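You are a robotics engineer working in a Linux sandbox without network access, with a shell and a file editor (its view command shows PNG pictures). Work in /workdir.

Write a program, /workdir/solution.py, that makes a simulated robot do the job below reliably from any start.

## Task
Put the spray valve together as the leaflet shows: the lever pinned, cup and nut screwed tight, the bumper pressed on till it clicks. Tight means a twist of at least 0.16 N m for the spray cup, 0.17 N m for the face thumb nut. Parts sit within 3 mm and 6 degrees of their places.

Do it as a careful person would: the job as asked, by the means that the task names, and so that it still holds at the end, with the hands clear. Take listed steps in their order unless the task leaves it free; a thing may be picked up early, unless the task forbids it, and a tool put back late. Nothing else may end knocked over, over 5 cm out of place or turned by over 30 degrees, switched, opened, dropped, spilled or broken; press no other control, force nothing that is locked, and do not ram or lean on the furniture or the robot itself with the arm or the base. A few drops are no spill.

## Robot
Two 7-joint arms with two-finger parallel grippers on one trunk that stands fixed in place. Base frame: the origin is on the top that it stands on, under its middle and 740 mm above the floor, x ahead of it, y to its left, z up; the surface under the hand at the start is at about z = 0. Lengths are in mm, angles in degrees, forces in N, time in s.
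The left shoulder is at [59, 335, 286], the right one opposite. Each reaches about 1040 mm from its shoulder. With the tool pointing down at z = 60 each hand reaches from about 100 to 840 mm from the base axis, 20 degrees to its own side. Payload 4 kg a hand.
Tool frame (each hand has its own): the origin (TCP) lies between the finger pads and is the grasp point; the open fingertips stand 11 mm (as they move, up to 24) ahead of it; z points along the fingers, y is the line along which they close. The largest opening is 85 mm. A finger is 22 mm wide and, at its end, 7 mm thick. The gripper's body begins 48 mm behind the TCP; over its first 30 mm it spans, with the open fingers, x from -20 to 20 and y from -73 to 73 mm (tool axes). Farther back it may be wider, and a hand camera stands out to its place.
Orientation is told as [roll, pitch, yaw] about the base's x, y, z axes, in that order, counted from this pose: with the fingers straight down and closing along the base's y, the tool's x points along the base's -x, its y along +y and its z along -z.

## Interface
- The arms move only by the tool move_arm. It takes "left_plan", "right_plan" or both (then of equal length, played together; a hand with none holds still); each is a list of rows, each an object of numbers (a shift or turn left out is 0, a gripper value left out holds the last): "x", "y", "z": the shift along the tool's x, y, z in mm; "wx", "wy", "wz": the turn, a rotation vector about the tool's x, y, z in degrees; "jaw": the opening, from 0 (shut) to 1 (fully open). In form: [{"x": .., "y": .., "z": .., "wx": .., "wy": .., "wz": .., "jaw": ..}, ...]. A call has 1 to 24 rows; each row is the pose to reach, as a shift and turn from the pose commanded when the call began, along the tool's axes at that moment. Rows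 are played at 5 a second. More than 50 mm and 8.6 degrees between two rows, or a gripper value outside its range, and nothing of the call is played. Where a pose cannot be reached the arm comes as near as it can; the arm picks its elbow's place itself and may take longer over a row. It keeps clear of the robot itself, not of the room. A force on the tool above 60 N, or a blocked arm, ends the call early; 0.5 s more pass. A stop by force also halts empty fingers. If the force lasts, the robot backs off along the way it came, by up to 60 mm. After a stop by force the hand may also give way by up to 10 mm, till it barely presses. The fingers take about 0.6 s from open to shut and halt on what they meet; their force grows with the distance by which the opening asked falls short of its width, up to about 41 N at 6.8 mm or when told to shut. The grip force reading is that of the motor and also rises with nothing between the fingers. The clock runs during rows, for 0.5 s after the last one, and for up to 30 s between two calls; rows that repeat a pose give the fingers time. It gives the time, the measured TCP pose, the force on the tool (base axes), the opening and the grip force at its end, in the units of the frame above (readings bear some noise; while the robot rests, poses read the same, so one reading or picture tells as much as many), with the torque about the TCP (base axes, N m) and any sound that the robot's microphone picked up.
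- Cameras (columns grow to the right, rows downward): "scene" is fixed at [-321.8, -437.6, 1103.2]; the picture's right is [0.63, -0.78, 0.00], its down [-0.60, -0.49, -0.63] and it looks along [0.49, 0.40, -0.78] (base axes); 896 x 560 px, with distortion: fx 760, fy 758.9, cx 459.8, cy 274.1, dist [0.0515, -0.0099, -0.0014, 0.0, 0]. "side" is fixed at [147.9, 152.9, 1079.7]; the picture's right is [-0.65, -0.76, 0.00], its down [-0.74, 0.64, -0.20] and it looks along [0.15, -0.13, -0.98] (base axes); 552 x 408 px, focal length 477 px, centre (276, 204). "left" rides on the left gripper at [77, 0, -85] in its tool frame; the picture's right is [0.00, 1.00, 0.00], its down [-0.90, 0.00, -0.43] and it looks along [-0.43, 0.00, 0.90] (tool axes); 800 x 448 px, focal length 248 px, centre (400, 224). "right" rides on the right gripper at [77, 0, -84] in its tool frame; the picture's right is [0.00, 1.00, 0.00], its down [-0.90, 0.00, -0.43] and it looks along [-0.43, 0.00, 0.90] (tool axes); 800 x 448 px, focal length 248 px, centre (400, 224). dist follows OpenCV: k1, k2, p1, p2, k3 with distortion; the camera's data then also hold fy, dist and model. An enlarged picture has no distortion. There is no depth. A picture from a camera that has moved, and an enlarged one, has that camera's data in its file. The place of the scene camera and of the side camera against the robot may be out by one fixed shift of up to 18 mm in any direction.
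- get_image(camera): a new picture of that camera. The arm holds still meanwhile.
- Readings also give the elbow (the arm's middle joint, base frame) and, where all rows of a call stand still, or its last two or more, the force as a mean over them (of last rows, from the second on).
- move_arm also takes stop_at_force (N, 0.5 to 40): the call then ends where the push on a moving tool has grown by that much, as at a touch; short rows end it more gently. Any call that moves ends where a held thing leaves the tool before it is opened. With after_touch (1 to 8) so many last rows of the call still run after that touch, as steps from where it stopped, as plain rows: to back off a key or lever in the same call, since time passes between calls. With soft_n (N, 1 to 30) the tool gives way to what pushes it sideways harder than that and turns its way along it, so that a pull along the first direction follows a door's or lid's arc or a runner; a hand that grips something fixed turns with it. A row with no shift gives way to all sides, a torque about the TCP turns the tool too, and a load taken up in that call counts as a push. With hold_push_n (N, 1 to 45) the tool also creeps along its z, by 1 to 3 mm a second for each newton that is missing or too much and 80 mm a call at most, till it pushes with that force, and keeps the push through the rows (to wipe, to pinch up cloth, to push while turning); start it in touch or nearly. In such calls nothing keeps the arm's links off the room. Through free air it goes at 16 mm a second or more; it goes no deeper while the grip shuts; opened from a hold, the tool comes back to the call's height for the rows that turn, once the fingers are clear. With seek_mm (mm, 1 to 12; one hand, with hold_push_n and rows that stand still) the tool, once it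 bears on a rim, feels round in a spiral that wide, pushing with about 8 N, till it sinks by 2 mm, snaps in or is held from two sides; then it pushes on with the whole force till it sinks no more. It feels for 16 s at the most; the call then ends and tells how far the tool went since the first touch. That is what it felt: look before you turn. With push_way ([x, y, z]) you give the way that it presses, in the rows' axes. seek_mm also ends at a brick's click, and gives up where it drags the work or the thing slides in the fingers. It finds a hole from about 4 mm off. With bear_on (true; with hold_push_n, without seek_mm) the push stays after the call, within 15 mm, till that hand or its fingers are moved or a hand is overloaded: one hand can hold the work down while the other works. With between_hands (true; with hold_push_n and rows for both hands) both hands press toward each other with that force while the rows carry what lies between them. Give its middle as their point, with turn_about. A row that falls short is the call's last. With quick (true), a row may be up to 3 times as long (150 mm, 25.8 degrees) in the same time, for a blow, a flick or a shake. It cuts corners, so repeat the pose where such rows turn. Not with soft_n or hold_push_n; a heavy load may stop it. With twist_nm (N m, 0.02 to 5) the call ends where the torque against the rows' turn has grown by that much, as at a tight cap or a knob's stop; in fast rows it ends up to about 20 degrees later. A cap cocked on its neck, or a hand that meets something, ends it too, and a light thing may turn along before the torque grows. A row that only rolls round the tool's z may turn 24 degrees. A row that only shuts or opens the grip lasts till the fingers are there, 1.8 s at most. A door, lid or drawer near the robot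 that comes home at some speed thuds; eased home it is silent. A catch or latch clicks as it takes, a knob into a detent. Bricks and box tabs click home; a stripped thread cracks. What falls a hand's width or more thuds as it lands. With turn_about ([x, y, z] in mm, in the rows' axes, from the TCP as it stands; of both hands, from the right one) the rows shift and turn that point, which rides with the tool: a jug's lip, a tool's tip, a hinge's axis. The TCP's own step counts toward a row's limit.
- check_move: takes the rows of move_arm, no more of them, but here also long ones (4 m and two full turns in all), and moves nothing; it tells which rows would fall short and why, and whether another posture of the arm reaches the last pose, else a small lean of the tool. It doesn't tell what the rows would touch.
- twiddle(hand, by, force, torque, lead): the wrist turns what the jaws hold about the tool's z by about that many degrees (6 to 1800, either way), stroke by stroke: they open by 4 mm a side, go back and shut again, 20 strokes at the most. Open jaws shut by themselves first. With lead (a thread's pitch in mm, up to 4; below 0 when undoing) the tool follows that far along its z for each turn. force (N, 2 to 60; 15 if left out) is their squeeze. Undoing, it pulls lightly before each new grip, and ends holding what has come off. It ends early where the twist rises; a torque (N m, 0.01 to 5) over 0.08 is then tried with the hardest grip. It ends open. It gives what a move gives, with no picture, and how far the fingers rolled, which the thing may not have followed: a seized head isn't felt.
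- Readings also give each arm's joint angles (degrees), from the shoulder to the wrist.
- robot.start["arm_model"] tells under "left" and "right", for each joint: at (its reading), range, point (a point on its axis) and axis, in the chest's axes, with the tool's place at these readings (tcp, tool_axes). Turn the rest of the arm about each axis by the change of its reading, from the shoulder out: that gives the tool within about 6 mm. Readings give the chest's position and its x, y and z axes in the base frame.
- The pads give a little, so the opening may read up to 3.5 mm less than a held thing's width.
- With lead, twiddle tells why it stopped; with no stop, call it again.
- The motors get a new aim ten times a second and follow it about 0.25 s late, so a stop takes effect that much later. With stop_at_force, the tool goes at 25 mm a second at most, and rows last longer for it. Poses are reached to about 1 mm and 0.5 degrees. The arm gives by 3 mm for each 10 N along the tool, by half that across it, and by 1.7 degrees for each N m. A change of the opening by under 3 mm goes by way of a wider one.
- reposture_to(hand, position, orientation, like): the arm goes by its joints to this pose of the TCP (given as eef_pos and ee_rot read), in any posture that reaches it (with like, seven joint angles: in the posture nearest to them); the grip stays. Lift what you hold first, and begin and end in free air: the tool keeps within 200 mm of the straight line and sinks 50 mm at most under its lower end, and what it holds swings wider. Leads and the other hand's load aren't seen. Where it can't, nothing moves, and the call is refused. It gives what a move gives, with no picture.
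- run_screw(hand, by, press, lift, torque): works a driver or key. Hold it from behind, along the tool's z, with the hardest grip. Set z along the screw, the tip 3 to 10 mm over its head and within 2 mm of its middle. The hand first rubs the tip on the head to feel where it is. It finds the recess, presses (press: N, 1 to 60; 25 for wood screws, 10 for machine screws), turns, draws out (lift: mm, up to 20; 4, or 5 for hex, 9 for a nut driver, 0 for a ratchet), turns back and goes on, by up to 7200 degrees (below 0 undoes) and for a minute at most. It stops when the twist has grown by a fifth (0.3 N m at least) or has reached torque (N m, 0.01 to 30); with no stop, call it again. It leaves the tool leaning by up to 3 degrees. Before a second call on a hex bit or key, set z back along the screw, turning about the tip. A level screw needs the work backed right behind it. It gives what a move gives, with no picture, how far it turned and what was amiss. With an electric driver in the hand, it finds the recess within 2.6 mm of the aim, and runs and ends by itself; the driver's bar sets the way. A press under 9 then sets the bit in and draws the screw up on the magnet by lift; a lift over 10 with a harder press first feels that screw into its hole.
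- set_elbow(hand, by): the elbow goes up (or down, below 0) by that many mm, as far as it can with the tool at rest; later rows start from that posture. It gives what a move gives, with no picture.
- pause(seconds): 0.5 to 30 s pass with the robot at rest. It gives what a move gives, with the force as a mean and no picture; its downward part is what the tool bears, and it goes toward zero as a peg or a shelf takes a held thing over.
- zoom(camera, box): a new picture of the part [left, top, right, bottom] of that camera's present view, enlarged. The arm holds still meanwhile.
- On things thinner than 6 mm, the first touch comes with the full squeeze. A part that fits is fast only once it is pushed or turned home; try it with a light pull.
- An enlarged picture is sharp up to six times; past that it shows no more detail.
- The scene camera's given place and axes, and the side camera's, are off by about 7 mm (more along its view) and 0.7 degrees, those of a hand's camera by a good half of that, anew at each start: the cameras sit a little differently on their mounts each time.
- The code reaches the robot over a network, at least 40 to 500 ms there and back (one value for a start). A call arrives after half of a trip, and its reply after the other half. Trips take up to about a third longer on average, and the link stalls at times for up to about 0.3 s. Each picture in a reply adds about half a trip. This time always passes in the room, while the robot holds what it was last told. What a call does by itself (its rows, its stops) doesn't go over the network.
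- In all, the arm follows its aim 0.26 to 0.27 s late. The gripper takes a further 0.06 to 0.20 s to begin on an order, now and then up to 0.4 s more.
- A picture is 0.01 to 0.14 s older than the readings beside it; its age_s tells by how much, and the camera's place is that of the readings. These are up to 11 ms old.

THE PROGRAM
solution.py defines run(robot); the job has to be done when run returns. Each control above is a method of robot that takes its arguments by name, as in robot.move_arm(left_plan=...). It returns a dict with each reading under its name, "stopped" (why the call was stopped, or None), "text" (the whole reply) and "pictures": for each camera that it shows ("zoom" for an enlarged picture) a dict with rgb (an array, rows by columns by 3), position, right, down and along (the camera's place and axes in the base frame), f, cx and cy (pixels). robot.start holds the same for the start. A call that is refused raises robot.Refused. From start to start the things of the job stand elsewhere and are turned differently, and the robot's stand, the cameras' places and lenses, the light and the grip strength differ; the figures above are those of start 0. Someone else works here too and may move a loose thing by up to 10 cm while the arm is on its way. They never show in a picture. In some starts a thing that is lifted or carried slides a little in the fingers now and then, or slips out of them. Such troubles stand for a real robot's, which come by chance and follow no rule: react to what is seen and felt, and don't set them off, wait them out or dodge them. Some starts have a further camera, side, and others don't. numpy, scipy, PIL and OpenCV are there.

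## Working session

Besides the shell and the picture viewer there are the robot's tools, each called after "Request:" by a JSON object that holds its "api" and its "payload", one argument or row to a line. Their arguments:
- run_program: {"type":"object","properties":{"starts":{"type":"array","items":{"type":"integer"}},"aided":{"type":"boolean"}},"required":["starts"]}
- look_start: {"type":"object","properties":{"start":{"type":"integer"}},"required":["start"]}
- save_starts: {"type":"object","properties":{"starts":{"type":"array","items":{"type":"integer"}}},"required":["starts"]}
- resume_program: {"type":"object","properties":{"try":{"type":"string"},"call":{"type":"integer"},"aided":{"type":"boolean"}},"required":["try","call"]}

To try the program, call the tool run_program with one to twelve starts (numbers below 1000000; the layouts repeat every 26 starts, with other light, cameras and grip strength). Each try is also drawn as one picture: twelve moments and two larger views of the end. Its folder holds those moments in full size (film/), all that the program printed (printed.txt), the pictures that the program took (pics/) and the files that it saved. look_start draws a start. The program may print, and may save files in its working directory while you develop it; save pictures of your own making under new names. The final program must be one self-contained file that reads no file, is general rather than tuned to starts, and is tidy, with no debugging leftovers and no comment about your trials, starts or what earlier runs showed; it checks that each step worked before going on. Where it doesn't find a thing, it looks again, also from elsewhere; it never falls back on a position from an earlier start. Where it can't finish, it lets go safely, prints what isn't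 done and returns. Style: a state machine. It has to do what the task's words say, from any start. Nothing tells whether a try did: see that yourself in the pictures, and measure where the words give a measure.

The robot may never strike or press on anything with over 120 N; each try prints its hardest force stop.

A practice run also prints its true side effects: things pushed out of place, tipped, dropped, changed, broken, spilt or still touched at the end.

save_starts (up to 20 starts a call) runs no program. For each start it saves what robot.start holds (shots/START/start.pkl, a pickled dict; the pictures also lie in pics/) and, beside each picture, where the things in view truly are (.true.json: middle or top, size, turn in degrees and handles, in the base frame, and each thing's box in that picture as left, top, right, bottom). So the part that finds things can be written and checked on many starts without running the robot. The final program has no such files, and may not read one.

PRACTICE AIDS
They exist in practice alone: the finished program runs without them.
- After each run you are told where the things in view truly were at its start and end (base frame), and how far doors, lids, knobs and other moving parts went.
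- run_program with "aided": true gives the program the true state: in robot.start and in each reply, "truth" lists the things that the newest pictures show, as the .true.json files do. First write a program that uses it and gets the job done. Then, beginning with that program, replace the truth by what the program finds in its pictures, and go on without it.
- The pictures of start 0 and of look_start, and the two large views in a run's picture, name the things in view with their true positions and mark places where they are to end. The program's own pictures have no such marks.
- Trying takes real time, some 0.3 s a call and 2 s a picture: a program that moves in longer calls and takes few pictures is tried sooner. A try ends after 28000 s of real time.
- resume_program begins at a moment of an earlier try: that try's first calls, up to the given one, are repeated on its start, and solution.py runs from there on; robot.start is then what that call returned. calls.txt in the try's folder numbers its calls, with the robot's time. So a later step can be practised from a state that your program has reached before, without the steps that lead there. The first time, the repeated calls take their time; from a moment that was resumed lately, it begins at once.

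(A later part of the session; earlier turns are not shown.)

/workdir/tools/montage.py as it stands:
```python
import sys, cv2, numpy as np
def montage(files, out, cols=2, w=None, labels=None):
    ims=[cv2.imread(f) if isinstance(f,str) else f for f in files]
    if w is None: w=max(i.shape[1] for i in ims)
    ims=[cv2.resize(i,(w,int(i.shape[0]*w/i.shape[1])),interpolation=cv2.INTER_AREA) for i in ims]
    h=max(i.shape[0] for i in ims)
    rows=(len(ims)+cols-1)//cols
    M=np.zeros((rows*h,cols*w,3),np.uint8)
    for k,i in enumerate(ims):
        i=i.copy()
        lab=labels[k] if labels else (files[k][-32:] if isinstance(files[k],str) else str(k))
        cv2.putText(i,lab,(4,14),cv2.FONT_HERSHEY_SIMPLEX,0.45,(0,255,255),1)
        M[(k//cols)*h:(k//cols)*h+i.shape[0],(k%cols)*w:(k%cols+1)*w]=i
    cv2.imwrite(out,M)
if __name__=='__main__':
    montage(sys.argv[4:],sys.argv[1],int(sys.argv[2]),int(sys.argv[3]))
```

```bash
cd /workdir; cat src/d_room.py src/e_hand.py
```

```text
# --------------------------------------------------------------- clearance

FULL_OPENING = 85.0


def tip_reach(opening):
    """How far the fingertips stand ahead of the TCP."""
    return 24.3 - 57.15 + np.sqrt(57.15 ** 2 - (opening / 2 - 5.6) ** 2)


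def spaced(corners, spacing):
    corners = np.asarray(corners, float)
    return np.vstack([np.linspace(a, b, int(norm(b - a) / spacing) + 2) for a, b in zip(corners, corners[1:])])


def box_skin(low, high, spacing=9.0):
    axes = [np.linspace(a, b, int((b - a) / spacing) + 2) for a, b in zip(low, high)]
    points = np.stack(np.meshgrid(*axes), -1).reshape(-1, 3)
    return points[np.any((points == low) | (points == high), 1)]


def tube_skin(radius, first, last, spacing=14.0):
    return np.array([radius * heading(a) + z * Z for z in np.arange(first, last, spacing) for a in range(0, 360, 18)])


HAND_BACK = np.vstack([
    box_skin([-30, -42, -100], [30, 42, -66]), tube_skin(40, -170, -95), tube_skin(47, -355, -170, 20.0),
    box_skin([-55, -15, -120], [-32, 15, -84]), box_skin([63, -17, -114], [97, 17, -82]),
    box_skin([32, -46, -166], [78, 46, -138], 14.0)])


def hand_skin(opening):
    """Points on the hand's surface, in the tool frame."""
    inner, tip = opening / 2, tip_reach(opening)
    spread = opening / FULL_OPENING
    finger = spaced([(inner, tip - 37), (inner, tip), (inner + 8.5, tip), (inner + 8.5, tip - 6),
                     (inner + 13, tip - 10), (inner + 14, tip - 30)], 3.0)
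    links = spaced([(inner + 1, tip - 40), (inner + 18, tip - 37), (inner + 33, tip - 49),
                    (63 + 12 * spread, -60 - 22 * spread), (56 + 14 * spread, -72 - 22 * spread), (40, -92)], 5.0)
    palm = spaced([(0, -48), (inner + 1, min(tip - 40, -48))], 6.0)
    half = [(x, y, z) for outline, xs in ((finger, np.linspace(-11, 11, 5)), (links, np.linspace(-16, 16, 5)),
                                          (palm, (-20, 0, 20))) for x in xs for y, z in outline]
    return np.vstack([half, np.array(half) * [1, -1, 1], HAND_BACK])


class Solid:
    """A box (three half sizes) or an upright cylinder (radius and half height) round a pose."""

    def __init__(self, T, *half):
        self.inverse, self.half = inverse(T), np.array(half, float)

    def distance(self, points):
        local = np.abs(carry(self.inverse, points))
        if len(self.half) == 2:
            local = np.stack([np.hypot(local[:, 0], local[:, 1]), local[:, 2]], 1)
        beyond = local - self.half
        return np.linalg.norm(np.maximum(beyond, 0), axis=1) + np.minimum(beyond.max(1), 0)


def block(T, low, high):
    low, high = np.array(low, float), np.array(high, float)
    return Solid(T @ shift(*(low + high) / 2), *(high - low) / 2)


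def post(T, radius, bottom, top):
    return Solid(T @ shift(z=(bottom + top) / 2), radius, (top - bottom) / 2)


def clearance(points, solids):
    return min([float(s.distance(points).min()) for s in solids], default=1e3)


class Crowd:
    """Balls of one radius."""

    def __init__(self, centres, radius):
        self.centres, self.radius = centres, radius

    def distance(self, points):
        return np.linalg.norm(points[:, None] - self.centres, axis=2).min(1) - self.radius


def body_solids(B, top=180.0):
    return [block(B, [-75, -60, 0], [75, 60, 16]), post(B, 15, 16, 114), block(B, [-15, -15, 114], [15, 15, 156]),
            block(B, [0, -15, 116], [25, 15, 146]), block(B, [15, -12.5, 150], [44, 12.5, 164]), post(B, 14, 156, top)]


def tray_solids(T):
    rims = [block(T, [-170, y - 6, 0], [170, y + 6, 14]) for y in (-124, 124)]
    rims += [block(T, [x - 6, -130, 0], [x + 6, 130, 14]) for x in (-164, 164)]
    return rims + [block(T, [-170, -130, 0], [170, 130, 4])]


def leaflet_solids(T):
    """T: the middle of the front foot, x pointing into the leaflet."""
    return [block(T @ turn(Y, 20.0), [0, -212, -10], [40, 212, 285]), block(T, [96, -212, 0], [200, 212, 265])]


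class Room:
    """What stands about, by name."""

    def __init__(self):
        self.things = {"table": [block(np.eye(4), [-2000, -2000, -500], [2000, 2000, 0])],
                       "trunk": [post(np.eye(4), 58, 0, 125), block(np.eye(4), [-110, -45, 115], [100, 45, 150]),
                                 post(np.eye(4), 32, 0, 1500), post(shift(60, 330), 60, 0, 340),
                                 post(shift(60, -330), 60, 0, 340)]}

    def solids(self, without=()):
        return [solid for name, solids in self.things.items() if name not in without for solid in solids]


# ------------------------------------------------------------------- hands

class Trouble(Exception):
    """A step did not go as planned."""


class Link:
    """The line to the robot; it keeps the newest readings."""

    def __init__(self, robot):
        self.robot = robot
        self.readings = dict(robot.start)

    def call(self, name, **arguments):
        reply = getattr(self.robot, name)(**arguments)
        if name != "check_move":
            self.readings.update(reply)
        return reply


class Hand:
    def __init__(self, link, room, side):
        self.link, self.room, self.side = link, room, side
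        self.other = None
        self.load = np.zeros((0, 3))
        start = link.robot.start
        self.linkage = Linkage(start["arm_model"][side], np.array(start["chest position"]), side)
        self.correction = np.eye(4)
        self.bias = np.zeros(3)
        self.aim = self.reading
        self.note_bias(View(start["pictures"][side]))

    def read(self, name):
        return self.link.readings[self.side + "_" + name]

    @property
    def reading(self):
        return from_reading(self.read("eef_pos"), self.read("ee_rot"))

    @property
    def pose(self):
        return shift(*self.bias) @ self.reading

    @property
    def joints(self):
        return np.array(self.read("joint angles"), float)

    @property
    def opening(self):
        return float(self.read("gripper_width"))

    @property
    def force(self):
        return np.array(self.read("contact_force"), float)

    def note_bias(self, view):
        """A picture tells the tool's place more exactly than the pose reading does."""
        bias = (view.given @ inverse(MOUNT))[:3, 3] - self.reading[:3, 3]
        if norm(bias) < 2.5:
            self.bias = bias

    # -- moving

    def rows(self, poses, opening=None):
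        rows, last = [], np.zeros(3)
        for T in poses:
            step = inverse(self.aim) @ shift(*-self.bias) @ T
            vector = turn_vector(step)
            last = min((vector + 360.0 * k * unit(vector) for k in (-1, 0, 1)), key=lambda v: norm(v - last))
            row = dict(zip(("x", "y", "z", "wx", "wy", "wz"), map(float, [*step[:3, 3], *last])))
            if opening is not None:
                row["jaw"] = float(np.clip(opening / FULL_OPENING, 0.0, 1.0))
            rows.append(row)
        return rows

    @property
    def goal(self):
        """The pose that the hand was last told to take."""
        return shift(*self.bias) @ self.aim

    def play(self, poses, opening=None, **options):
        """Go through the poses; the reply of the last call, which may have been stopped."""
        for first in range(0, len(poses), 24):
            batch = poses[first:first + 24]
            reply = self.link.call("move_arm", **{self.side + "_plan": self.rows(batch, opening)}, **options)
            self.aim = shift(*-self.bias) @ batch[-1]
            distance, angle = apart(self.aim, self.reading)
            yielding = "hold_push_n" in options or "soft_n" in options
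            if reply["stopped"] or yielding or distance > 12.0 or angle > 5.0:
                self.aim = self.reading
            if reply["stopped"]:
                break
        return reply

    def line(self, T, step=45.0, opening=None, **options):
        return self.play(blend(self.goal, T, step, min(8.0, step)), opening, **options)

    def slide(self, vector, step=45.0, opening=None, **options):
        return self.line(shift(*vector) @ self.goal, step, opening, **options)

    def set_fingers(self, opening, rows=2):
        return self.play([self.goal] * rows, opening)

    def settle(self, T, across=Z, within=0.3):
        """Come to T in free air and trim what is left of the error across a direction."""
        self.line(T, 15.0)
        for _ in range(4):
            error = T[:3, 3] - self.pose[:3, 3]
            error -= across * (error @ across)
            if norm(error) <= within:
                break
            self.slide(0.7 * error)

    def work(self, name, **arguments):
        """A control that moves the hand by itself."""
        reply = self.link.call(name, hand=self.side, **arguments)
        self.aim = self.reading
        return reply

    def can_play(self, poses):
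        keep = np.unique(np.linspace(0, len(poses) - 1, min(len(poses), 24)).round().astype(int))
        try:
            reply = self.link.call("check_move", **{self.side + "_plan": self.rows([poses[i] for i in keep])})
        except self.link.robot.Refused:
            return False
        return self.side + " hand would fall short" not in reply

    def solids(self):
        """This arm and hand, as an obstacle to the other."""
        T = self.pose
        return [Crowd(self.linkage.balls(self.joints), 62.0), post(T, 55, -350, -165),
                block(T, [-55, -60, -170], [97, 60, -80]), block(T, [-20, -75, -80], [20, 75, -15]),
                block(T, [-11, -self.opening / 2 - 14, -15], [11, self.opening / 2 + 14, 24])]

    def room_at(self, T, joints, skin, solids):
        """How much room the hand and the arm have at a pose."""
        return min(clearance(carry(T, skin), solids), clearance(self.linkage.balls(joints)[3:], solids) - 50.0)

    def upright(self, T, height, roll):
        """The pose above T with the tool straight down and the last joint at about roll."""
        spot = np.array([*T[:2, 3], height])
        away = (spot - self.linkage.shoulder) * [1, 1, 0]
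        spot += unit(away) * (np.clip(norm(away), 270.0, 600.0) - norm(away))
        joints = self.linkage.solve(placed(DOWN, spot), 15.0)
        joints[6] = np.clip(roll, -150.0, 150.0)
        return placed(self.linkage.forward(joints)[0], spot), joints

    def ways(self, T):
        """Ways to T, the short ones first, each a list of stops (pose and joints)."""
        here, there = (self.goal, self.joints), (T, self.linkage.posture(T)[0])
        if there[1] is None:
            return

        def lifted(stop, height):
            if stop[0][2, 3] >= height:
                return []
            P = raised(stop[0], height - stop[0][2, 3])
            joints, margin = self.linkage.posture(P)
            near = joints is not None and margin > 6.0 and abs(joints[6] - stop[1][6]) < 90.0
            return [(P, joints) if near else self.upright(P, height, stop[1][6])]

        yield [here, there]
        for height in (120.0, 230.0, 290.0, 350.0):
            yield [here, *lifted(here, height), *lifted(there, height), there]
        for height in (320.0, 400.0):
            yield [here, *lifted(here, 290.0), self.upright(here[0], height, here[1][6]),
                   self.upright(T, height, there[1][6]), *lifted(there, 290.0), there]

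    def clear_way(self, stops, skin, solids):
        """The poses along the stops, or None if the hand would come too near to something."""
        poses, joints = [stops[0][0]], [stops[0][1]]
        for (A, _), (B, goal) in zip(stops, stops[1:]):
            more_poses, more_joints = self.linkage.sweep(A, joints[-1], B, goal)
            poses, joints = poses + more_poses + [B], joints + more_joints + more_joints[-1:]
        travelled = np.concatenate([[0], np.cumsum([np.dot(apart(P, Q), [1, 2]) for P, Q in zip(poses, poses[1:])])])
        first, last = (self.room_at(poses[i], joints[i], skin, solids) for i in (0, -1))
        for P, q, gone in zip(poses, joints, travelled):
            wanted = min(25.0, first + 0.15 * gone, last + 0.15 * (travelled[-1] - gone)) - 2.0
            if self.room_at(P, q, skin, solids) < wanted:
                return None
        rows = []
        for P, Q in zip(poses, poses[1:]):
            rows += blend(P, Q, 49.0, 8.5)
        return rows

    def travel(self, T, opening=None):
        """Go to T by a way that keeps clear of the room and of the other arm."""
        width = max(self.opening, opening or 0.0)
        skin = np.vstack([hand_skin(width)[::3], self.load])
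        solids = self.room.solids() + self.other.solids()
        for stops in self.ways(T):
            poses = self.clear_way(stops, skin, solids)
            if poses and self.can_play(poses):
                self.play(poses, opening)
                distance, angle = apart(self.pose, T)
                if distance < 8.0 and angle < 4.0:
                    return
                break
        raise Trouble("the %s hand finds no way to its goal" % self.side)

    def cost(self, T, opening, without=(), room=12.0):
        """How much effort it takes to bring the hand to T; None if it cannot stand there."""
        joints, margin = self.linkage.posture(T)
        if margin < 4.0:
            return None
        solids = self.room.solids(without) + self.other.solids()
        if self.room_at(T, joints, np.vstack([hand_skin(opening), self.load]), solids) < room:
            return None
        here = min(self.joints, self.linkage.mirrored(self.joints), key=lambda q: norm(q - joints))
        return norm((joints - here) * [1.5, 1.5, 1, 1, 0.7, 0.7, 1]) + 8.0 * max(0.0, 18.0 - margin)

    # -- looking

    def watch(self, eyes, target):
        """Bring the camera to the handiest of these places, looking at the target."""
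        choices = []
        for eye in eyes:
            along = unit(np.asarray(target) - eye)
            first = unit(np.cross(along, X if abs(along[0]) < 0.9 else Y))
            for roll in range(0, 360, 30):
                T = aimed(np.asarray(eye, float), target, carry(turn(along, roll), first))
                cost = self.cost(T, FULL_OPENING, room=15.0)
                if cost is not None:
                    choices.append((cost, len(choices), T))
        for _, _, T in sorted(choices)[:3]:
            try:
                return self.travel(T, FULL_OPENING)
            except Trouble:
                continue
        raise Trouble("the %s camera finds no place to look from" % self.side)

    def look(self, point=None, radius=None):
        """A picture of this hand's camera, enlarged to hold a ball of that radius round the point."""
        if point is None:
            picture = self.link.call("get_image", camera=self.side)["pictures"][self.side]
        else:
            c = carry(inverse(self.pose @ MOUNT @ self.correction), point)
            half = np.clip(FOCAL * radius * norm(c) / max(c[2], 1.0) ** 2, HEIGHT / 12, HEIGHT / 2)
            half = np.array([half * WIDTH / HEIGHT, half])
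            middle = np.array([WIDTH, HEIGHT]) / 2
            middle = np.clip(middle + FOCAL * c[:2] / max(c[2], 1.0), half, 2 * middle - half)
            box = [int(round(v)) for v in (*(middle - half), *(middle + half))]
            picture = self.link.call("zoom", camera=self.side, box=box)["pictures"]["zoom"]
        view = View(picture, self.correction)
        self.note_bias(view)
        view.tool, view.opening = view.given @ inverse(MOUNT), self.opening
        return view
```

```bash
cd /workdir; cat tools/dev.py tools/mk.sh tools/last.sh tools/L.py exp/e3.py; ls -d runs/* tries/* 2>/dev/null | tail -5
```

```text
# ---- development aids (not part of the final program)
import time as _time
np.set_printoptions(suppress=True, precision=2, linewidth=220)
TRUTH = {}
_plain_call = Link.call
_count = [0]
VERBOSE = [True]


def _note_truth(reply):
    for t in reply.get("truth") or []:
        name = t["name"].split()[-1]
        if name == "tray":
            name = "trayL" if t["size"][2] > 15 else "trayR"
        TRUTH[name] = t


def _logged_call(self, name, **arguments):
    t0 = _time.time()
    _count[0] += 1
    try:
        reply = _plain_call(self, name, **arguments)
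    except self.robot.Refused as e:
        print("#%d %s REFUSED %s" % (_count[0], name, e))
        raise
    _note_truth(reply)
    side = arguments.get("hand") or arguments.get("camera") or ("left" if "left_plan" in arguments else "right")
    opts = {k: v for k, v in arguments.items() if not k.endswith("_plan") and k not in ("hand", "camera", "like", "box")}
    if name == "check_move":
        if side + " hand would fall short" in reply:
            print("#%d check %s: %s" % (_count[0], side, reply["text"][:400].replace("\n", " | ")))
    elif name in ("get_image", "zoom"):
        if VERBOSE[0]: print("#%d %s %s" % (_count[0], name, side))
    elif VERBOSE[0] or reply["stopped"]:
        if side not in ("left", "right"): side = "left"
        r = self.readings
        n = len(arguments.get(side + "_plan", []))
        print("#%d %s %s%s %s p=%s r=%s F=%s M=%s w=%.1f g=%.0f q=%s t=%.0f (%.1fs)%s" % (
            _count[0], name.replace("move_arm", "mv"), side[0], n or "", opts or "", r[side + "_eef_pos"], r[side + "_ee_rot"], r[side + "_contact_force"], r[side + "_torque"],
            r[side + "_gripper_width"], r[side + "_grasp_force"], [int(q) for q in r[side + "_joint angles"]], r["time_s"], _time.time() - t0,
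            " STOP: %s" % reply["stopped"].split("; the commanded")[0][:150] if reply["stopped"] else ""))
        known = ("time_s", "left_", "right_", "chest", "left joints", "right joints", "truth", "stops so far", "stopped in")
        extra = [l for l in reply["text"].split("\n") if l.strip() and not l.startswith(known)]
        if extra: print("    TEXT:", " | ".join(extra)[:700])
    return reply


Link.call = _logged_call


def truth(name):
    return np.array(TRUTH[name]["centre"], float)


def body_truth():
    t = TRUTH["body"]
    return shift(t["centre"][0], t["centre"][1], 0) @ turn(Z, t["yaw"])


def tell(link, *names):
    link.call("get_image", camera="scene")
    B = body_truth()
    for n in names:
        t = TRUTH[n]
        print("TRUTH", n, t["centre"], "in body", carry(inverse(B), t["centre"]), "yaw", t["yaw"], "tilt", t["tilt"], t["foot_top_z"])


HE0 = {'left': np.array([-0.33, 1.55, 2.1, -0.04, -0.30, 0.0]), 'right': np.array([2.64, -5.3, -2.0, 0.04, 0.02, 0.16])}


def setup(robot, he=HE0):
    link = Link(robot)
    _note_truth(robot.start)
    room = Room()
    hands = Hand(link, room, "left"), Hand(link, room, "right")
    hands[0].other, hands[1].other = hands[1], hands[0]
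    if he:
        for h in hands:
            h.correction = placed(turn(he[h.side][3:]), he[h.side][:3])
    return (link, *hands)


def down(position, camera, lean=0.0, toward=None):
    """Tool down with the camera toward a bearing; lean: the hand's back tips toward a bearing (default: the camera's)."""
    T = turn(Z, camera + 180.0) @ DOWN
    toward = camera if toward is None else toward
    return placed(turn(heading(toward + 90.0), lean) @ T, position)


_plain_setup = setup


def setup(robot, he=HE0):
    if "arm_model" not in robot.start or "left" not in robot.start.get("pictures", {}):
        import pickle
        first = pickle.load(open("/workdir/shots/0/start.pkl", "rb"))
        merged = dict(robot.start)
        merged.setdefault("arm_model", first["arm_model"])
        merged["pictures"] = {c: robot.get_image(camera=c)["pictures"][c] for c in ("left", "right")}
        robot.start = merged
    return _plain_setup(robot, he)


def furnish(room, skip=()):
    for name, t in TRUTH.items():
        T = shift(t["centre"][0], t["centre"][1]) @ turn(Z, t["yaw"])
        room.things.pop(name, None)
        if name in skip:
            continue
        if name == "body":
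            room.things[name] = body_solids(T)
        elif name.startswith("tray"):
            room.things[name] = tray_solids(T @ turn(Z, 90))
        elif name == "leaflet":
            room.things[name] = leaflet_solids(T @ turn(Z, 90) @ shift(-96))
        elif name == "lever":
            room.things[name] = [block(T, [-18, -61, 4], [18, 61, 28])] if t["centre"][2] < 40 else [block(T, [-18, -8, 40], [18, 8, 164])]
        else:
            room.things[name] = [post(T, max(t["size"][0], t["size"][2] if t["tilt"] > 45 else 0) / 2, *t["foot_top_z"])]
#!/bin/bash
# usage: mk.sh experiment.py  -> solution.py made of src + dev + experiment
cd /workdir; cat src/[a-z]_*.py tools/dev.py "$@" > solution.py; python -m py_compile solution.py
#!/bin/bash
# usage: last.sh N cols width : montage of the last N zooms of the newest run
cd /workdir; d=$(ls -d runs/* | tail -1); echo $d
python tools/montage.py tmp/m.png ${2:-3} ${3:-600} $(ls $d/pics/*_zoom.png | tail -$1)
import glob,pickle,json,sys,os
sys.path.insert(0,'/workdir/tools')
exec(''.join(open(f).read() for f in sorted(glob.glob('/workdir/src/[a-z]_*.py')))+open('/workdir/tools/dev.py').read())
from montage import montage
_d=pickle.load(open('/workdir/shots/0/start.pkl','rb'))
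LK={h:Linkage(_d['arm_model'][h],np.array(_d['chest position']),h) for h in('left','right')}
def he(v): return placed(turn(np.array(v[3:])),v[:3])
def loadview(f,corr=np.eye(4)):
    d=json.load(open(f[:-4]+'.json')); d['rgb']=cv2.imread(f)[...,::-1]; v=View(d,corr); v.tool=v.given@inverse(MOUNT); v.file=f; return v
def dots(v,pts,col=(0,0,255),img=None,r=10):
    im=v.rgb[...,::-1].copy() if img is None else img
    for p in v.project(pts).reshape(-1,2):
        if np.all(np.abs(p)<5000): cv2.circle(im,tuple((p*16).round().astype(int).tolist()),r,col,-1,cv2.LINE_AA,4)
    return im

def run(robot):
    link, L, R = setup(robot)
    tell(link, "body")
    furnish(L.room)
    B2 = shift(329.5, 126.3)
    c = truth("cartridge")
    R.watch([carry(B2, [30, -170, 200])], carry(B2, [30, 0, 131]))
    C = shift(*c) @ turn(Z, 89)
    P = down([0, 0, 0], 0, 35, 180)
    Q = placed(P, [-12, 0, -6] - carry(P, [0, 0, tip_reach(21)]))
    P = C @ Q
    L.travel(P @ shift(z=-45), 34)
    L.look(c, 25)
    L.line(P, 15, stop_at_force=5)
    L.look(c, 25)
    L.set_fingers(0, 1)
    held = inverse(L.pose) @ C
    furnish(L.room, ["cartridge"])
    L.slide([0, 0, 30], 10)
    L.look(carry(L.pose @ held, [0, 0, 0]), 25)
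    at = lambda gap: B2 @ shift(25 + gap + 18, 0, 131) @ turn(Z, 180) @ inverse(held)
    L.travel(at(22))
    L.settle(at(3), X)
    R.look(carry(B2, [35, 0, 135]), 35)
    L.look(carry(B2, [35, 0, 135]), 35)
    tell(link, "cartridge")
    L.slide([-8, 0, 0], 2, stop_at_force=8)
    R.look(carry(B2, [35, 0, 135]), 35)
    L.slide([-5, 0, 0], 2, stop_at_force=8)
    L.slide([-5, 0, 0], 2, stop_at_force=8)
    R.look(carry(B2, [35, 0, 135]), 35)
    tell(link, "cartridge", "body")
    L.set_fingers(30, 2)
    L.slide([30, 0, 0], 10)
    R.look(carry(B2, [35, 0, 135]), 35)
    tell(link, "cartridge", "body")
    L.set_fingers(0, 1)
    P = down([0, 0, 0], 180, 35, 0)
    push = lambda x: B2 @ placed(P, [x, 0, 131] - carry(P, [11, 0, tip_reach(0)]))
    L.line(push(52), 10)
    L.line(push(36), 2, stop_at_force=8)
    R.look(carry(B2, [35, 0, 135]), 35)
    tell(link, "cartridge", "body")
    L.slide([25, 0, 0], 10)
    R.look(carry(B2, [35, 0, 135]), 35)
    tell(link, "cartridge", "body")
runs/012_start0
runs/013_start0
runs/014_start0
runs/015_start0
runs/016_start0
```

```bash
cd /workdir; tail -5 runs/016_start0/calls.txt; cat runs/016_start0/printed.txt | tail -50 | cut -c1-260; tools/last.sh 10 4 480; cat shots/0/pics/000_scene.true.json | head -c 3000
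```

```text
92 128.0 s zoom
93 128.1 s get_image
94 129.3 s move_arm
95 129.4 s zoom
96 129.5 s get_image
TRUTH body [330.0, 126.0, 90.0] in body [ 0.  0. 90.] yaw 0.0 tilt 0 [0.0, 180.0]
#3 mv r24  p=[225.9, 66.9, 204.8] r=[25.3, 25.1, -37.3] F=[0.6, -0.3, -0.5] M=[-0.03, -0.01, -0.04] w=85.4 g=0 q=[11, 16, -46, 127, -37, 16, 116] t=78 (4.9s)
#4 mv r24  p=[325.7, 79.9, 195.3] r=[-43.1, -22.8, 144.4] F=[-0.9, 0.2, -0.3] M=[0.03, 0.01, -0.01] w=85.4 g=0 q=[8, 25, -41, 132, -144, 15, 56] t=83 (5.1s)
#5 mv r4  p=[342.0, 68.2, 184.8] r=[-33.8, -34.3, 122.9] F=[0.2, -0.4, 0.1] M=[0.0, 0.05, -0.02] w=85.4 g=0 q=[8, 26, -40, 132, -155, 15, 45] t=84 (1.8s)
#7 mv l24  p=[323.9, 351.3, 117.8] r=[0.6, 1.5, 5.6] F=[1.1, 0.0, -0.5] M=[0.05, 0.02, 0.0] w=34.0 g=0 q=[-36, 19, -39, 132, 21, 36, 155] t=90 (4.5s)
#8 mv l24  p=[274.3, 354.5, 74.6] r=[2.4, 30.6, -73.2] F=[0.2, 0.2, -0.1] M=[0.0, 0.0, -0.01] w=34.0 g=0 q=[-2, 38, -40, 136, 54, 56, 168] t=96 (4.7s)
#9 mv l6  p=[290.3, 349.4, 69.8] r=[-0.3, 35.1, -91.4] F=[-0.3, 0.6, 0.7] M=[-0.02, -0.03, -0.01] w=34.0 g=0 q=[5, 42, -40, 137, 61, 61, 171] t=98 (2.0s)
#10 zoom left
#11 mv l3 {'stop_at_force': 5} p=[289.3, 375.3, 32.8] r=[-0.4, 35.0, -91.3] F=[0.1, 0.3, -0.4] M=[0.0, 0.02, 0.02] w=34.0 g=0 q=[4, 48, -34, 140, 73, 57, 162] t=100 (2.2s)
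#12 zoom left
#13 mv l1  p=[289.3, 375.4, 33.1] r=[-0.3, 35.0, -91.3] F=[0.3, 0.2, 0.1] M=[0.02, 0.01, 0.01] w=21.0 g=41 q=[4, 48, -34, 140, 73, 57, 162] t=101 (1.5s)
#14 mv l3  p=[289.9, 374.5, 63.7] r=[-0.3, 35.0, -91.3] F=[-0.1, -0.2, -1.1] M=[-0.01, 0.01, 0.01] w=21.0 g=40 q=[2, 42, -38, 139, 66, 58, 170] t=102 (2.0s)
#15 zoom left
#17 mv l24  p=[295.4, 372.0, 100.9] r=[3.7, 7.5, -5.2] F=[0.1, 0.3, -0.6] M=[-0.02, -0.01, 0.01] w=21.0 g=40 q=[-33, 22, -37, 133, 28, 39, 159] t=108 (6.2s)
#18 mv l16  p=[422.7, 123.4, 145.8] r=[-0.3, 35.3, -0.7] F=[0.3, -0.5, -1.0] M=[-0.03, 0.0, -0.02] w=21.0 g=41 q=[2, 54, -38, 73, 11, 91, 142] t=112 (4.3s)
#19 mv l2  p=[403.4, 123.4, 146.0] r=[-0.2, 35.1, -0.6] F=[-0.1, 0.2, -0.9] M=[-0.03, 0.01, -0.01] w=21.0 g=41 q=[1, 52, -39, 77, 10, 88, 141] t=113 (1.2s)
#20 mv l1  p=[403.4, 123.3, 144.6] r=[-0.2, 35.2, -0.7] F=[0.4, 0.8, 0.2] M=[-0.05, 0.01, 0.01] w=21.0 g=41 q=[1, 52, -39, 77, 10, 88, 141] t=114 (0.8s)
#21 mv l1  p=[403.2, 124.7, 145.6] r=[-0.2, 35.2, -0.6] F=[0.1, -0.5, -0.5] M=[-0.01, -0.05, -0.02] w=21.0 g=41 q=[1, 52, -39, 77, 10, 88, 141] t=115 (1.0s)
#22 mv l1  p=[403.1, 124.6, 145.5] r=[-0.2, 35.2, -0.7] F=[0.2, -0.1, -0.3] M=[0.02, -0.03, 0.01] w=21.0 g=40 q=[1, 52, -39, 77, 10, 88, 141] t=116 (1.4s)
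#23 mv l1  p=[403.1, 125.0, 144.4] r=[-0.2, 35.2, -0.6] F=[0.2, 0.0, -1.1] M=[0.01, -0.05, 0.01] w=21.0 g=41 q=[1, 52, -39, 77, 10, 88, 141] t=116 (1.0s)
#24 zoom right
#25 zoom left
#26 get_image scene
TRUTH cartridge [375.0, 126.0, 130.0] in body [ 45.   0. 130.] yaw 92.0 tilt 90 [119.0, 141.0]
#27 mv l4 {'stop_at_force': 8} p=[394.7, 124.7, 144.9] r=[-0.3, 35.2, -0.6] F=[0.7, -1.2, -0.8] M=[-0.03, -0.01, 0.07] w=21.0 g=40 q=[1, 52, -39, 79, 10, 86, 140] t=118 (2.1s)
#28 zoom right
#29 mv l3 {'stop_at_force': 8} p=[390.4, 125.1, 144.9] r=[-0.4, 35.2, -0.5] F=[0.1, -2.9, -0.2] M=[-0.04, 0.02, 0.14] w=21.0 g=40 q=[0, 51, -39, 80, 10, 86, 140] t=119 (1.7s)
#30 mv l3 {'stop_at_force': 8} p=[386.5, 125.1, 145.3] r=[-0.4, 35.0, -0.4] F=[2.7, -3.6, 0.1] M=[-0.1, -0.07, 0.15] w=21.0 g=41 q=[0, 51, -40, 81, 9, 85, 140] t=120 (1.9s)
#31 zoom right
#32 get_image scene
TRUTH cartridge [358.0, 126.0, 131.0] in body [ 28.   0. 131.] yaw 89.0 tilt 90 [120.0, 142.0]
TRUTH body [330.0, 126.0, 90.0] in body [ 0.  0. 90.] yaw 0.0 tilt 0 [0.0, 180.0]
#33 mv l2  p=[386.4, 125.2, 145.3] r=[-0.4, 35.0, -0.3] F=[0.6, -1.1, 0.3] M=[0.01, 0.0, 0.0] w=30.2 g=0 q=[0, 51, -40, 82, 9, 85, 140] t=122 (1.9s)
#34 mv l3  p=[414.3, 124.2, 145.5] r=[-0.5, 35.1, -0.8] F=[0.6, 0.5, 0.0] M=[0.0, -0.01, 0.03] w=30.2 g=0 q=[1, 53, -39, 75, 11, 89, 141] t=123 (1.0s)
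#35 zoom right
#36 get_image scene
TRUTH cartridge [358.0, 127.0, 130.0] in body [ 28.   1. 130.] yaw -180.0 tilt 95 [118.0, 142.0]
TRUTH body [330.0, 126.0, 90.0] in body [ 0.  0. 90.] yaw 0.0 tilt 0 [0.0, 180.0]
#37 mv l1  p=[414.2, 124.3, 145.7] r=[-0.4, 35.1, -0.8] F=[0.0, -0.4, 0.2] M=[-0.01, 0.04, 0.0] w=0.0 g=29 q=[1, 53, -39, 75, 11, 89, 141] t=125 (1.1s)
#38 mv l2  p=[403.4, 123.4, 145.0] r=[-0.2, 35.2, -0.4] F=[0.7, 0.0, 0.8] M=[0.03, -0.03, 0.01] w=0.0 g=30 q=[1, 52, -39, 77, 10, 88, 140] t=126 (1.0s)
#39 mv l8 {'stop_at_force': 8} p=[393.6, 124.1, 144.3] r=[-0.1, 35.2, -0.1] F=[1.6, 0.6, -0.1] M=[-0.03, -0.02, -0.02] w=0.0 g=31 q=[1, 52, -39, 80, 10, 86, 140] t=128 (3.6s) STOP: stopped in row 8 (left hand): the force on the tool changed by as much as was a
#40 zoom right
#41 get_image scene
TRUTH cartridge [353.0, 127.0, 130.0] in body [ 23.   1. 130.] yaw 91.0 tilt 90 [120.0, 141.0]
TRUTH body [330.0, 126.0, 90.0] in body [ 0.  0. 90.] yaw 0.0 tilt 0 [0.0, 180.0]
#42 mv l3  p=[418.0, 123.1, 144.6] r=[-0.1, 35.2, -0.1] F=[-0.1, 0.8, 0.2] M=[0.02, -0.02, 0.01] w=0.0 g=29 q=[1, 54, -39, 74, 11, 90, 141] t=129 (1.7s)
#43 zoom right
#44 get_image scene
TRUTH cartridge [353.0, 127.0, 130.0] in body [ 23.   1. 130.] yaw 91.0 tilt 90 [120.0, 141.0]
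TRUTH body [330.0, 126.0, 90.0] in body [ 0.  0. 90.] yaw 0.0 tilt 0 [0.0, 180.0]
runs/016_start0
{"time_s": 0.0, "things": [{"name": "spray valve body", "centre": [421.0, 144.0, 90.0], "size": [150.0, 120.0, 180.0], "yaw": 163.0, "tilt": 0, "foot_top_z": [0.0, 180.0], "box": [417, 176, 519, 285]}, {"name": "hold-open ring", "centre": [414.0, 519.0, 15.0], "size": [84.0, 84.0, 5.0], "yaw": -91.0, "tilt": 0, "foot_top_z": [12.0, 17.0], "box": [302, 147, 343, 176]}, {"name": "valve cartridge", "centre": [291.0, 403.0, 19.0], "size": [21.0, 21.0, 36.0], "yaw": -1.0, "tilt": 90, "foot_top_z": [8.0, 30.0], "box": [311, 212, 329, 227]}, {"name": "squeeze lever", "centre": [358.0, -79.0, 20.0], "size": [35.0, 16.0, 121.0], "yaw": -90.0, "tilt": 90, "foot_top_z": [12.0, 28.0], "box": [531, 295, 565, 354]}, {"name": "pivot pin", "centre": [299.0, 510.0, 18.0], "size": [16.0, 16.0, 48.0], "yaw": -91.0, "tilt": 90, "foot_top_z": [10.0, 26.0], "box": [273, 186, 294, 203]}, {"name": "mesh strainer", "centre": [502.0, 287.0, 7.0], "size": [13.0, 13.0, 14.0], "yaw": 71.0, "tilt": 0, "foot_top_z": [0.0, 14.0], "box": [433, 184, 439, 194]}, {"name": "flow restrictor", "centre": [541.0, 225.0, 5.0], "size": [13.0, 13.0, 10.0], "yaw": 80.0, "tilt": 0, "foot_top_z": [0.0, 10.0]}, {"name": "face gasket", "centre": [380.0, -190.0, 15.0], "size": [40.0, 40.0, 6.0], "yaw": -90.0, "tilt": 0, "foot_top_z": [12.0, 18.0], "box": [597, 339, 622, 361]}, {"name": "spray face", "centre": [261.0, 35.0, 6.0], "size": [40.0, 40.0, 11.0], "yaw": -53.0, "tilt": 0, "foot_top_z": [0.0, 11.0], "box": [449, 320, 472, 342]}, {"name": "spray cup", "centre": [274.0, -230.0, 27.0], "size": [54.0, 54.0, 46.0], "yaw": -7.0, "tilt": 0, "foot_top_z": [4.0, 50.0], "box": [579, 389, 614, 421]}, {"name": "face thumb nut",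 "centre": [490.0, -33.0, 12.0], "size": [25.0, 25.0, 16.0], "yaw": -107.0, "tilt": 0, "foot_top_z": [4.0, 20.0], "box": [560, 259, 574, 273]}, {"name": "rubber bumper", "centre": [510.0, 381.0, 15.0], "size": [59.0, 59.0, 22.0], "yaw": -46.0, "tilt": 0, "foot_top_z": [4.0, 26.0], "box": [389, 151, 418, 178]}, {"name": "spray valve leaflet", "centre": [672.0, 149.0, 133.0], "size": [420.0, 193.0, 265.0], "yaw": -90.0, "tilt": 0, "foot_top_z": [0.0, 265.0], "box": [433, 10, 656, 250]}, {"name": "grey parts tray", "centre": [390.0, -135.0, 7.0], "size": [260.0, 340.0, 14.0], "yaw": -90.0, "tilt": 0, "foot_top_z": [0.0, 14.0], "box": [468, 240, 677, 432]}, {"name": "grey parts tray", "centre": [383.0, 459.0, 9.0], "size": [260.0, 340.0, 18.0], "yaw": -91.0, "tilt": 0, "foot_top_z": [0.0, 18.0], "box": [245, 115, 434, 263]}]}
```

View /workdir/tmp/m.png

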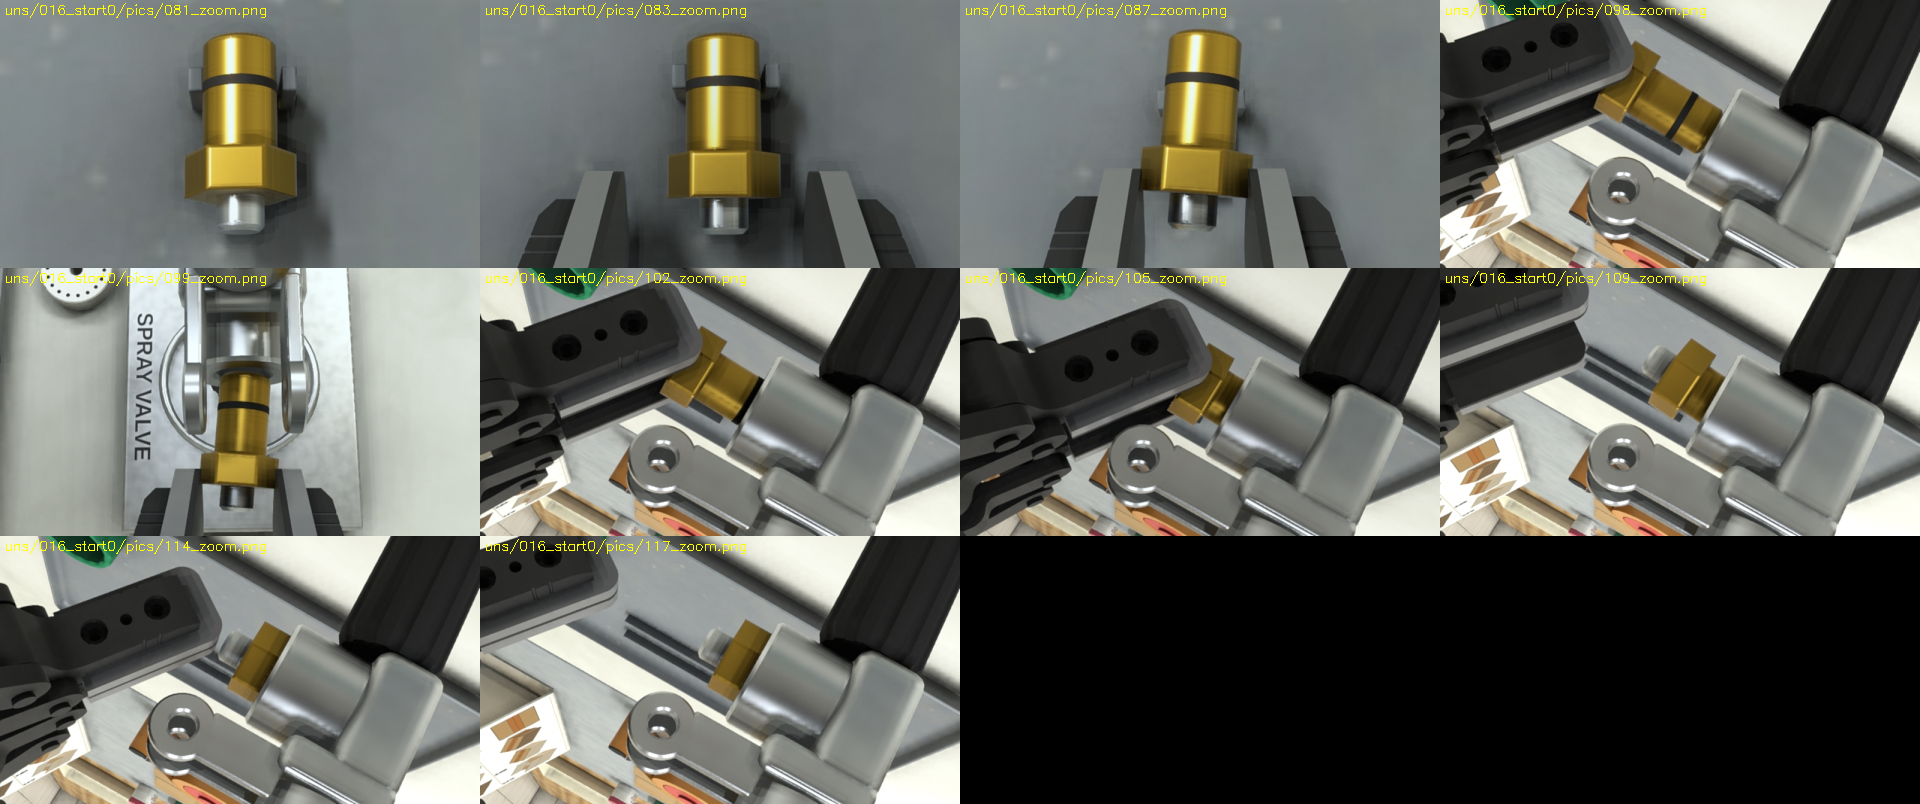

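View /workdir/start0/pics/000_scene.png

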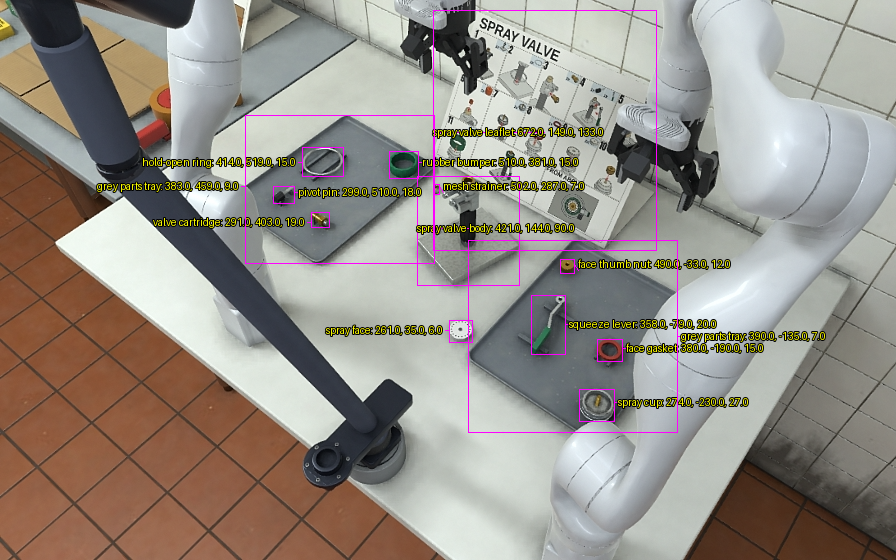

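```bash
cd /workdir; ls tmp | head -80; ls runs; ls runs/007_start0/pics | head -100 | tr '\n' ' '
```

```text
e.py
m.png
m2.png
t.py
001_start0
003_start0
004_start0
005_start0
006_start0
007_start0
008_start0
008_start1
009_start0
010_start0
011_start0
012_start0
013_start0
014_start0
015_start0
016_start0
000_left.json 000_left.png 000_right.json 000_right.png 000_scene.json 000_scene.png 000_side.json 000_side.png 004_left.json 004_left.png 005_zoom.json 005_zoom.png 009_left.json 009_left.png 010_zoom.json 010_zoom.png 013_left.json 013_left.png 014_zoom.json 014_zoom.png 018_left.json 018_left.png 019_zoom.json 019_zoom.png 023_left.json 023_left.png 024_zoom.json 024_zoom.png 028_left.json 028_left.png 029_zoom.json 029_zoom.png 032_left.json 032_left.png 033_zoom.json 033_zoom.png 037_left.json 037_left.png 038_zoom.json 038_zoom.png 041_left.json 041_left.png 042_zoom.json 042_zoom.png 046_left.json 046_left.png 047_zoom.json 047_zoom.png 051_left.json 051_left.png 052_zoom.json 052_zoom.png 057_right.json 057_right.png 058_zoom.json 058_zoom.png 061_right.json 061_right.png 062_zoom.json 062_zoom.png 066_right.json 066_right.png 067_zoom.json 067_zoom.png 071_right.json 071_right.png 072_zoom.json 072_zoom.png 075_right.json 075_right.png 076_zoom.json 076_zoom.png 080_right.json 080_right.png 081_zoom.json 081_zoom.png 084_right.json 084_right.png 085_zoom.json 085_zoom.png 089_right.json 089_right.png 090_zoom.json 090_zoom.png 093_right.json 093_right.png 094_zoom.json 094_zoom.png 098_right.json 098_right.png 099_zoom.json 099_zoom.png 102_right.json 102_right.png 103_zoom.json 103_zoom.png 
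```

```bash
cd /workdir; python tools/montage.py tmp/m.png 6 320 $(ls runs/00[1345689]*/pics/*_zoom.png | head -48)
```

```text
(no output)
```

View /workdir/tmp/m.png

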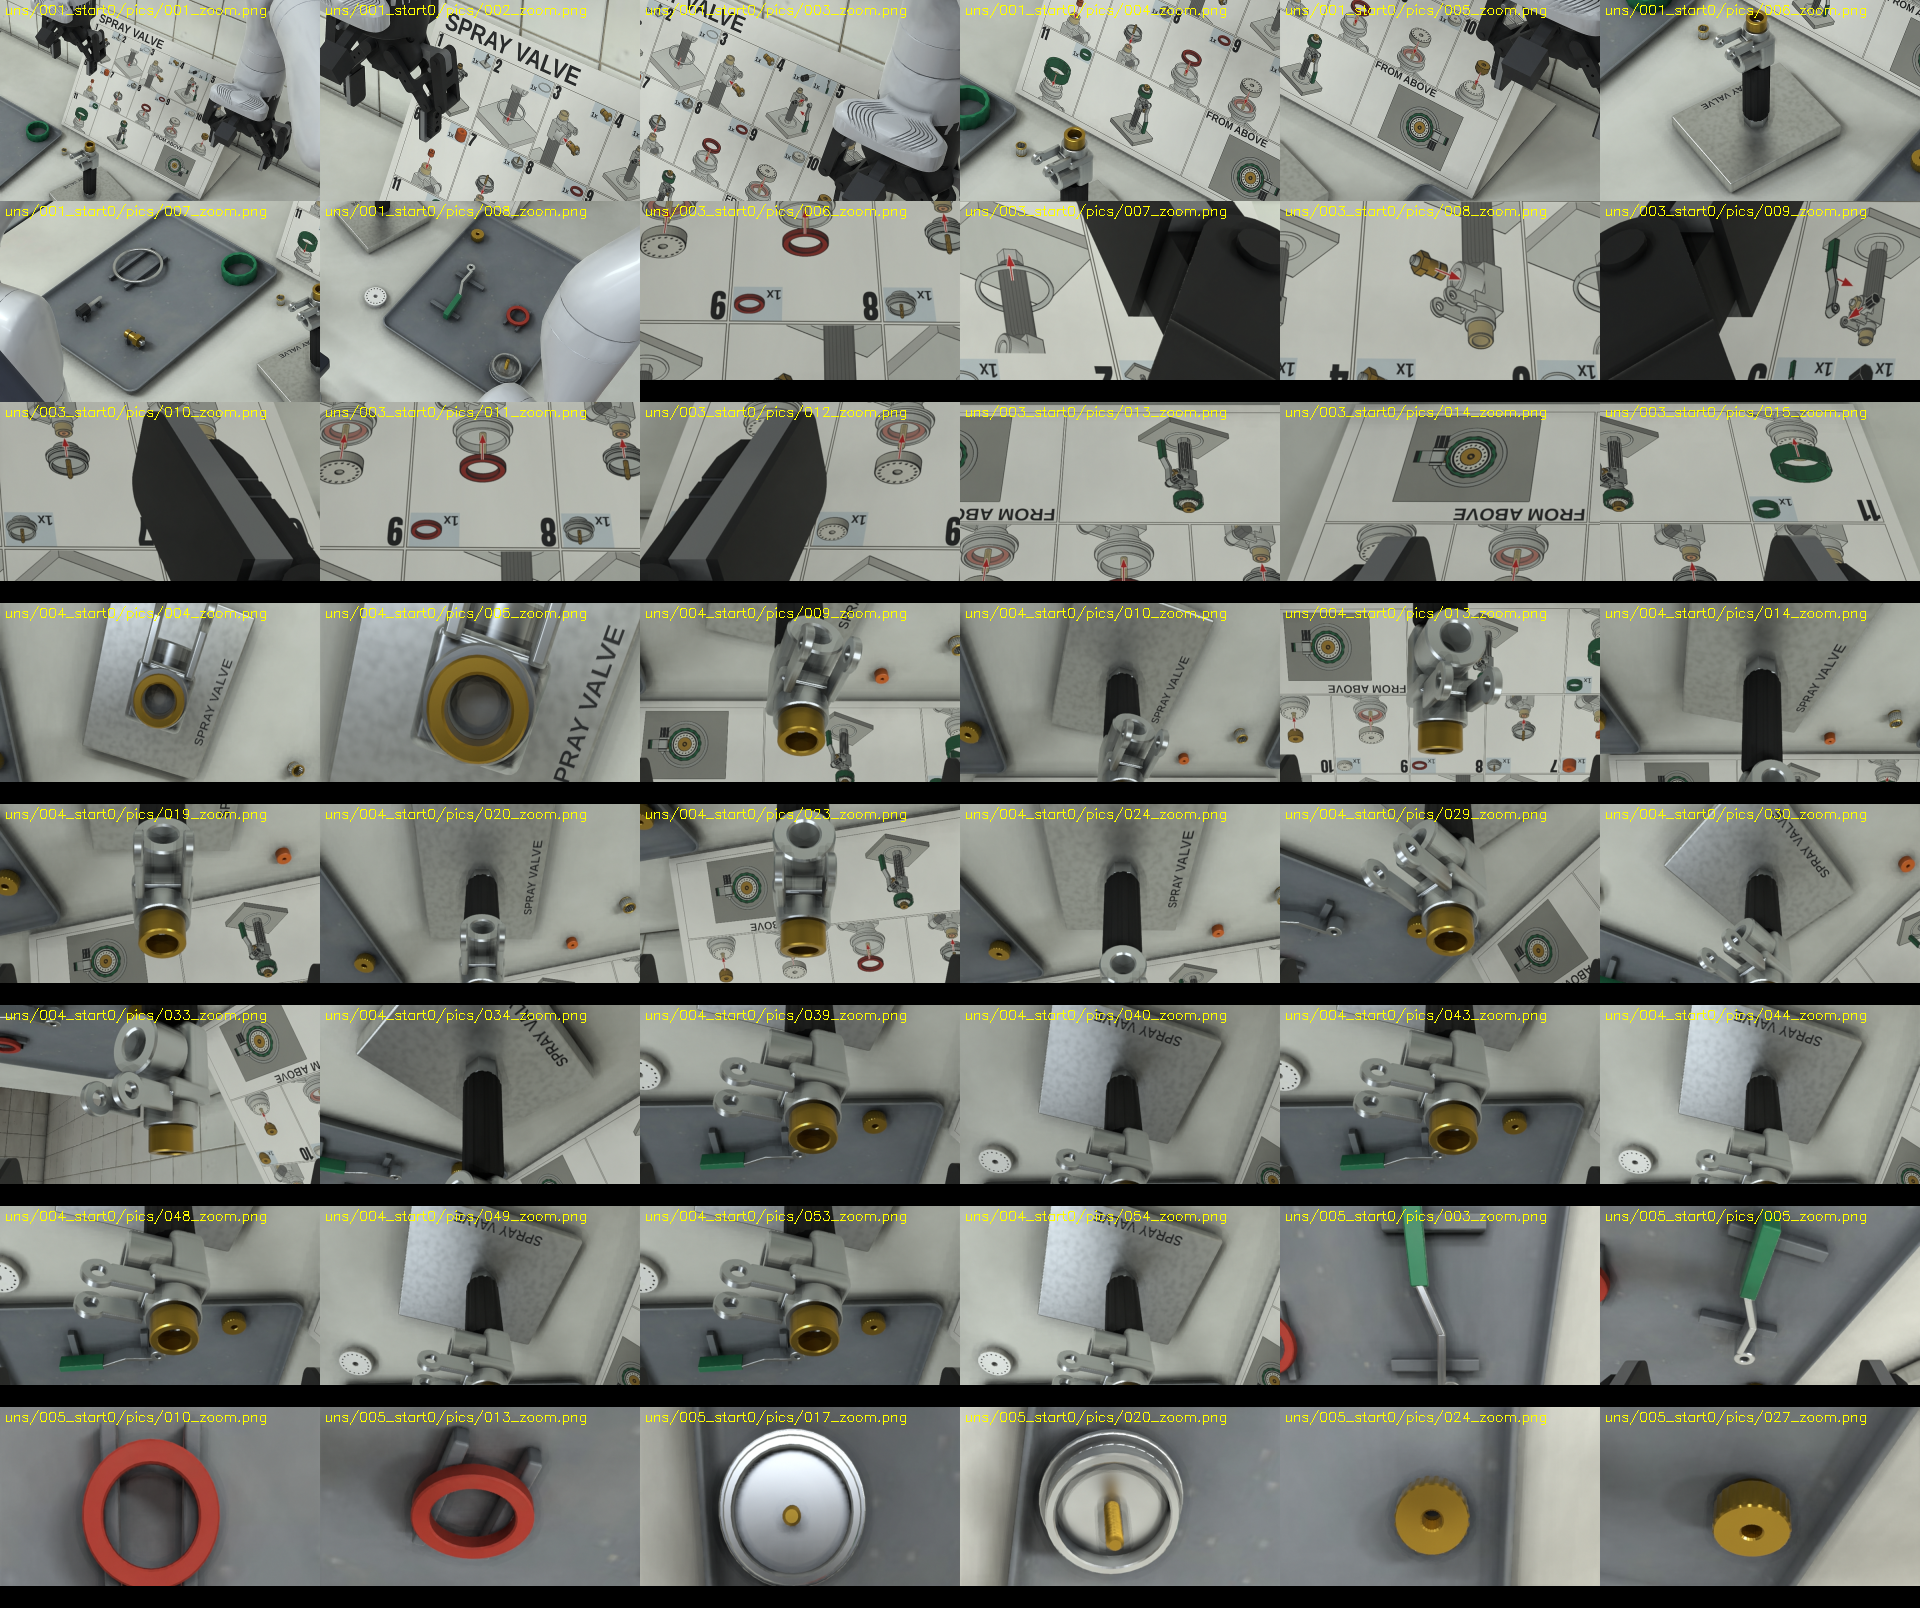

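```bash
cd /workdir; python tools/montage.py tmp/m.png 5 380 $(ls runs/00[1345689]*/pics/*_zoom.png | tail -n +49 | head -40); ls runs/00[1345689]*/pics/*_zoom.png | wc -l
```

```text
75
```

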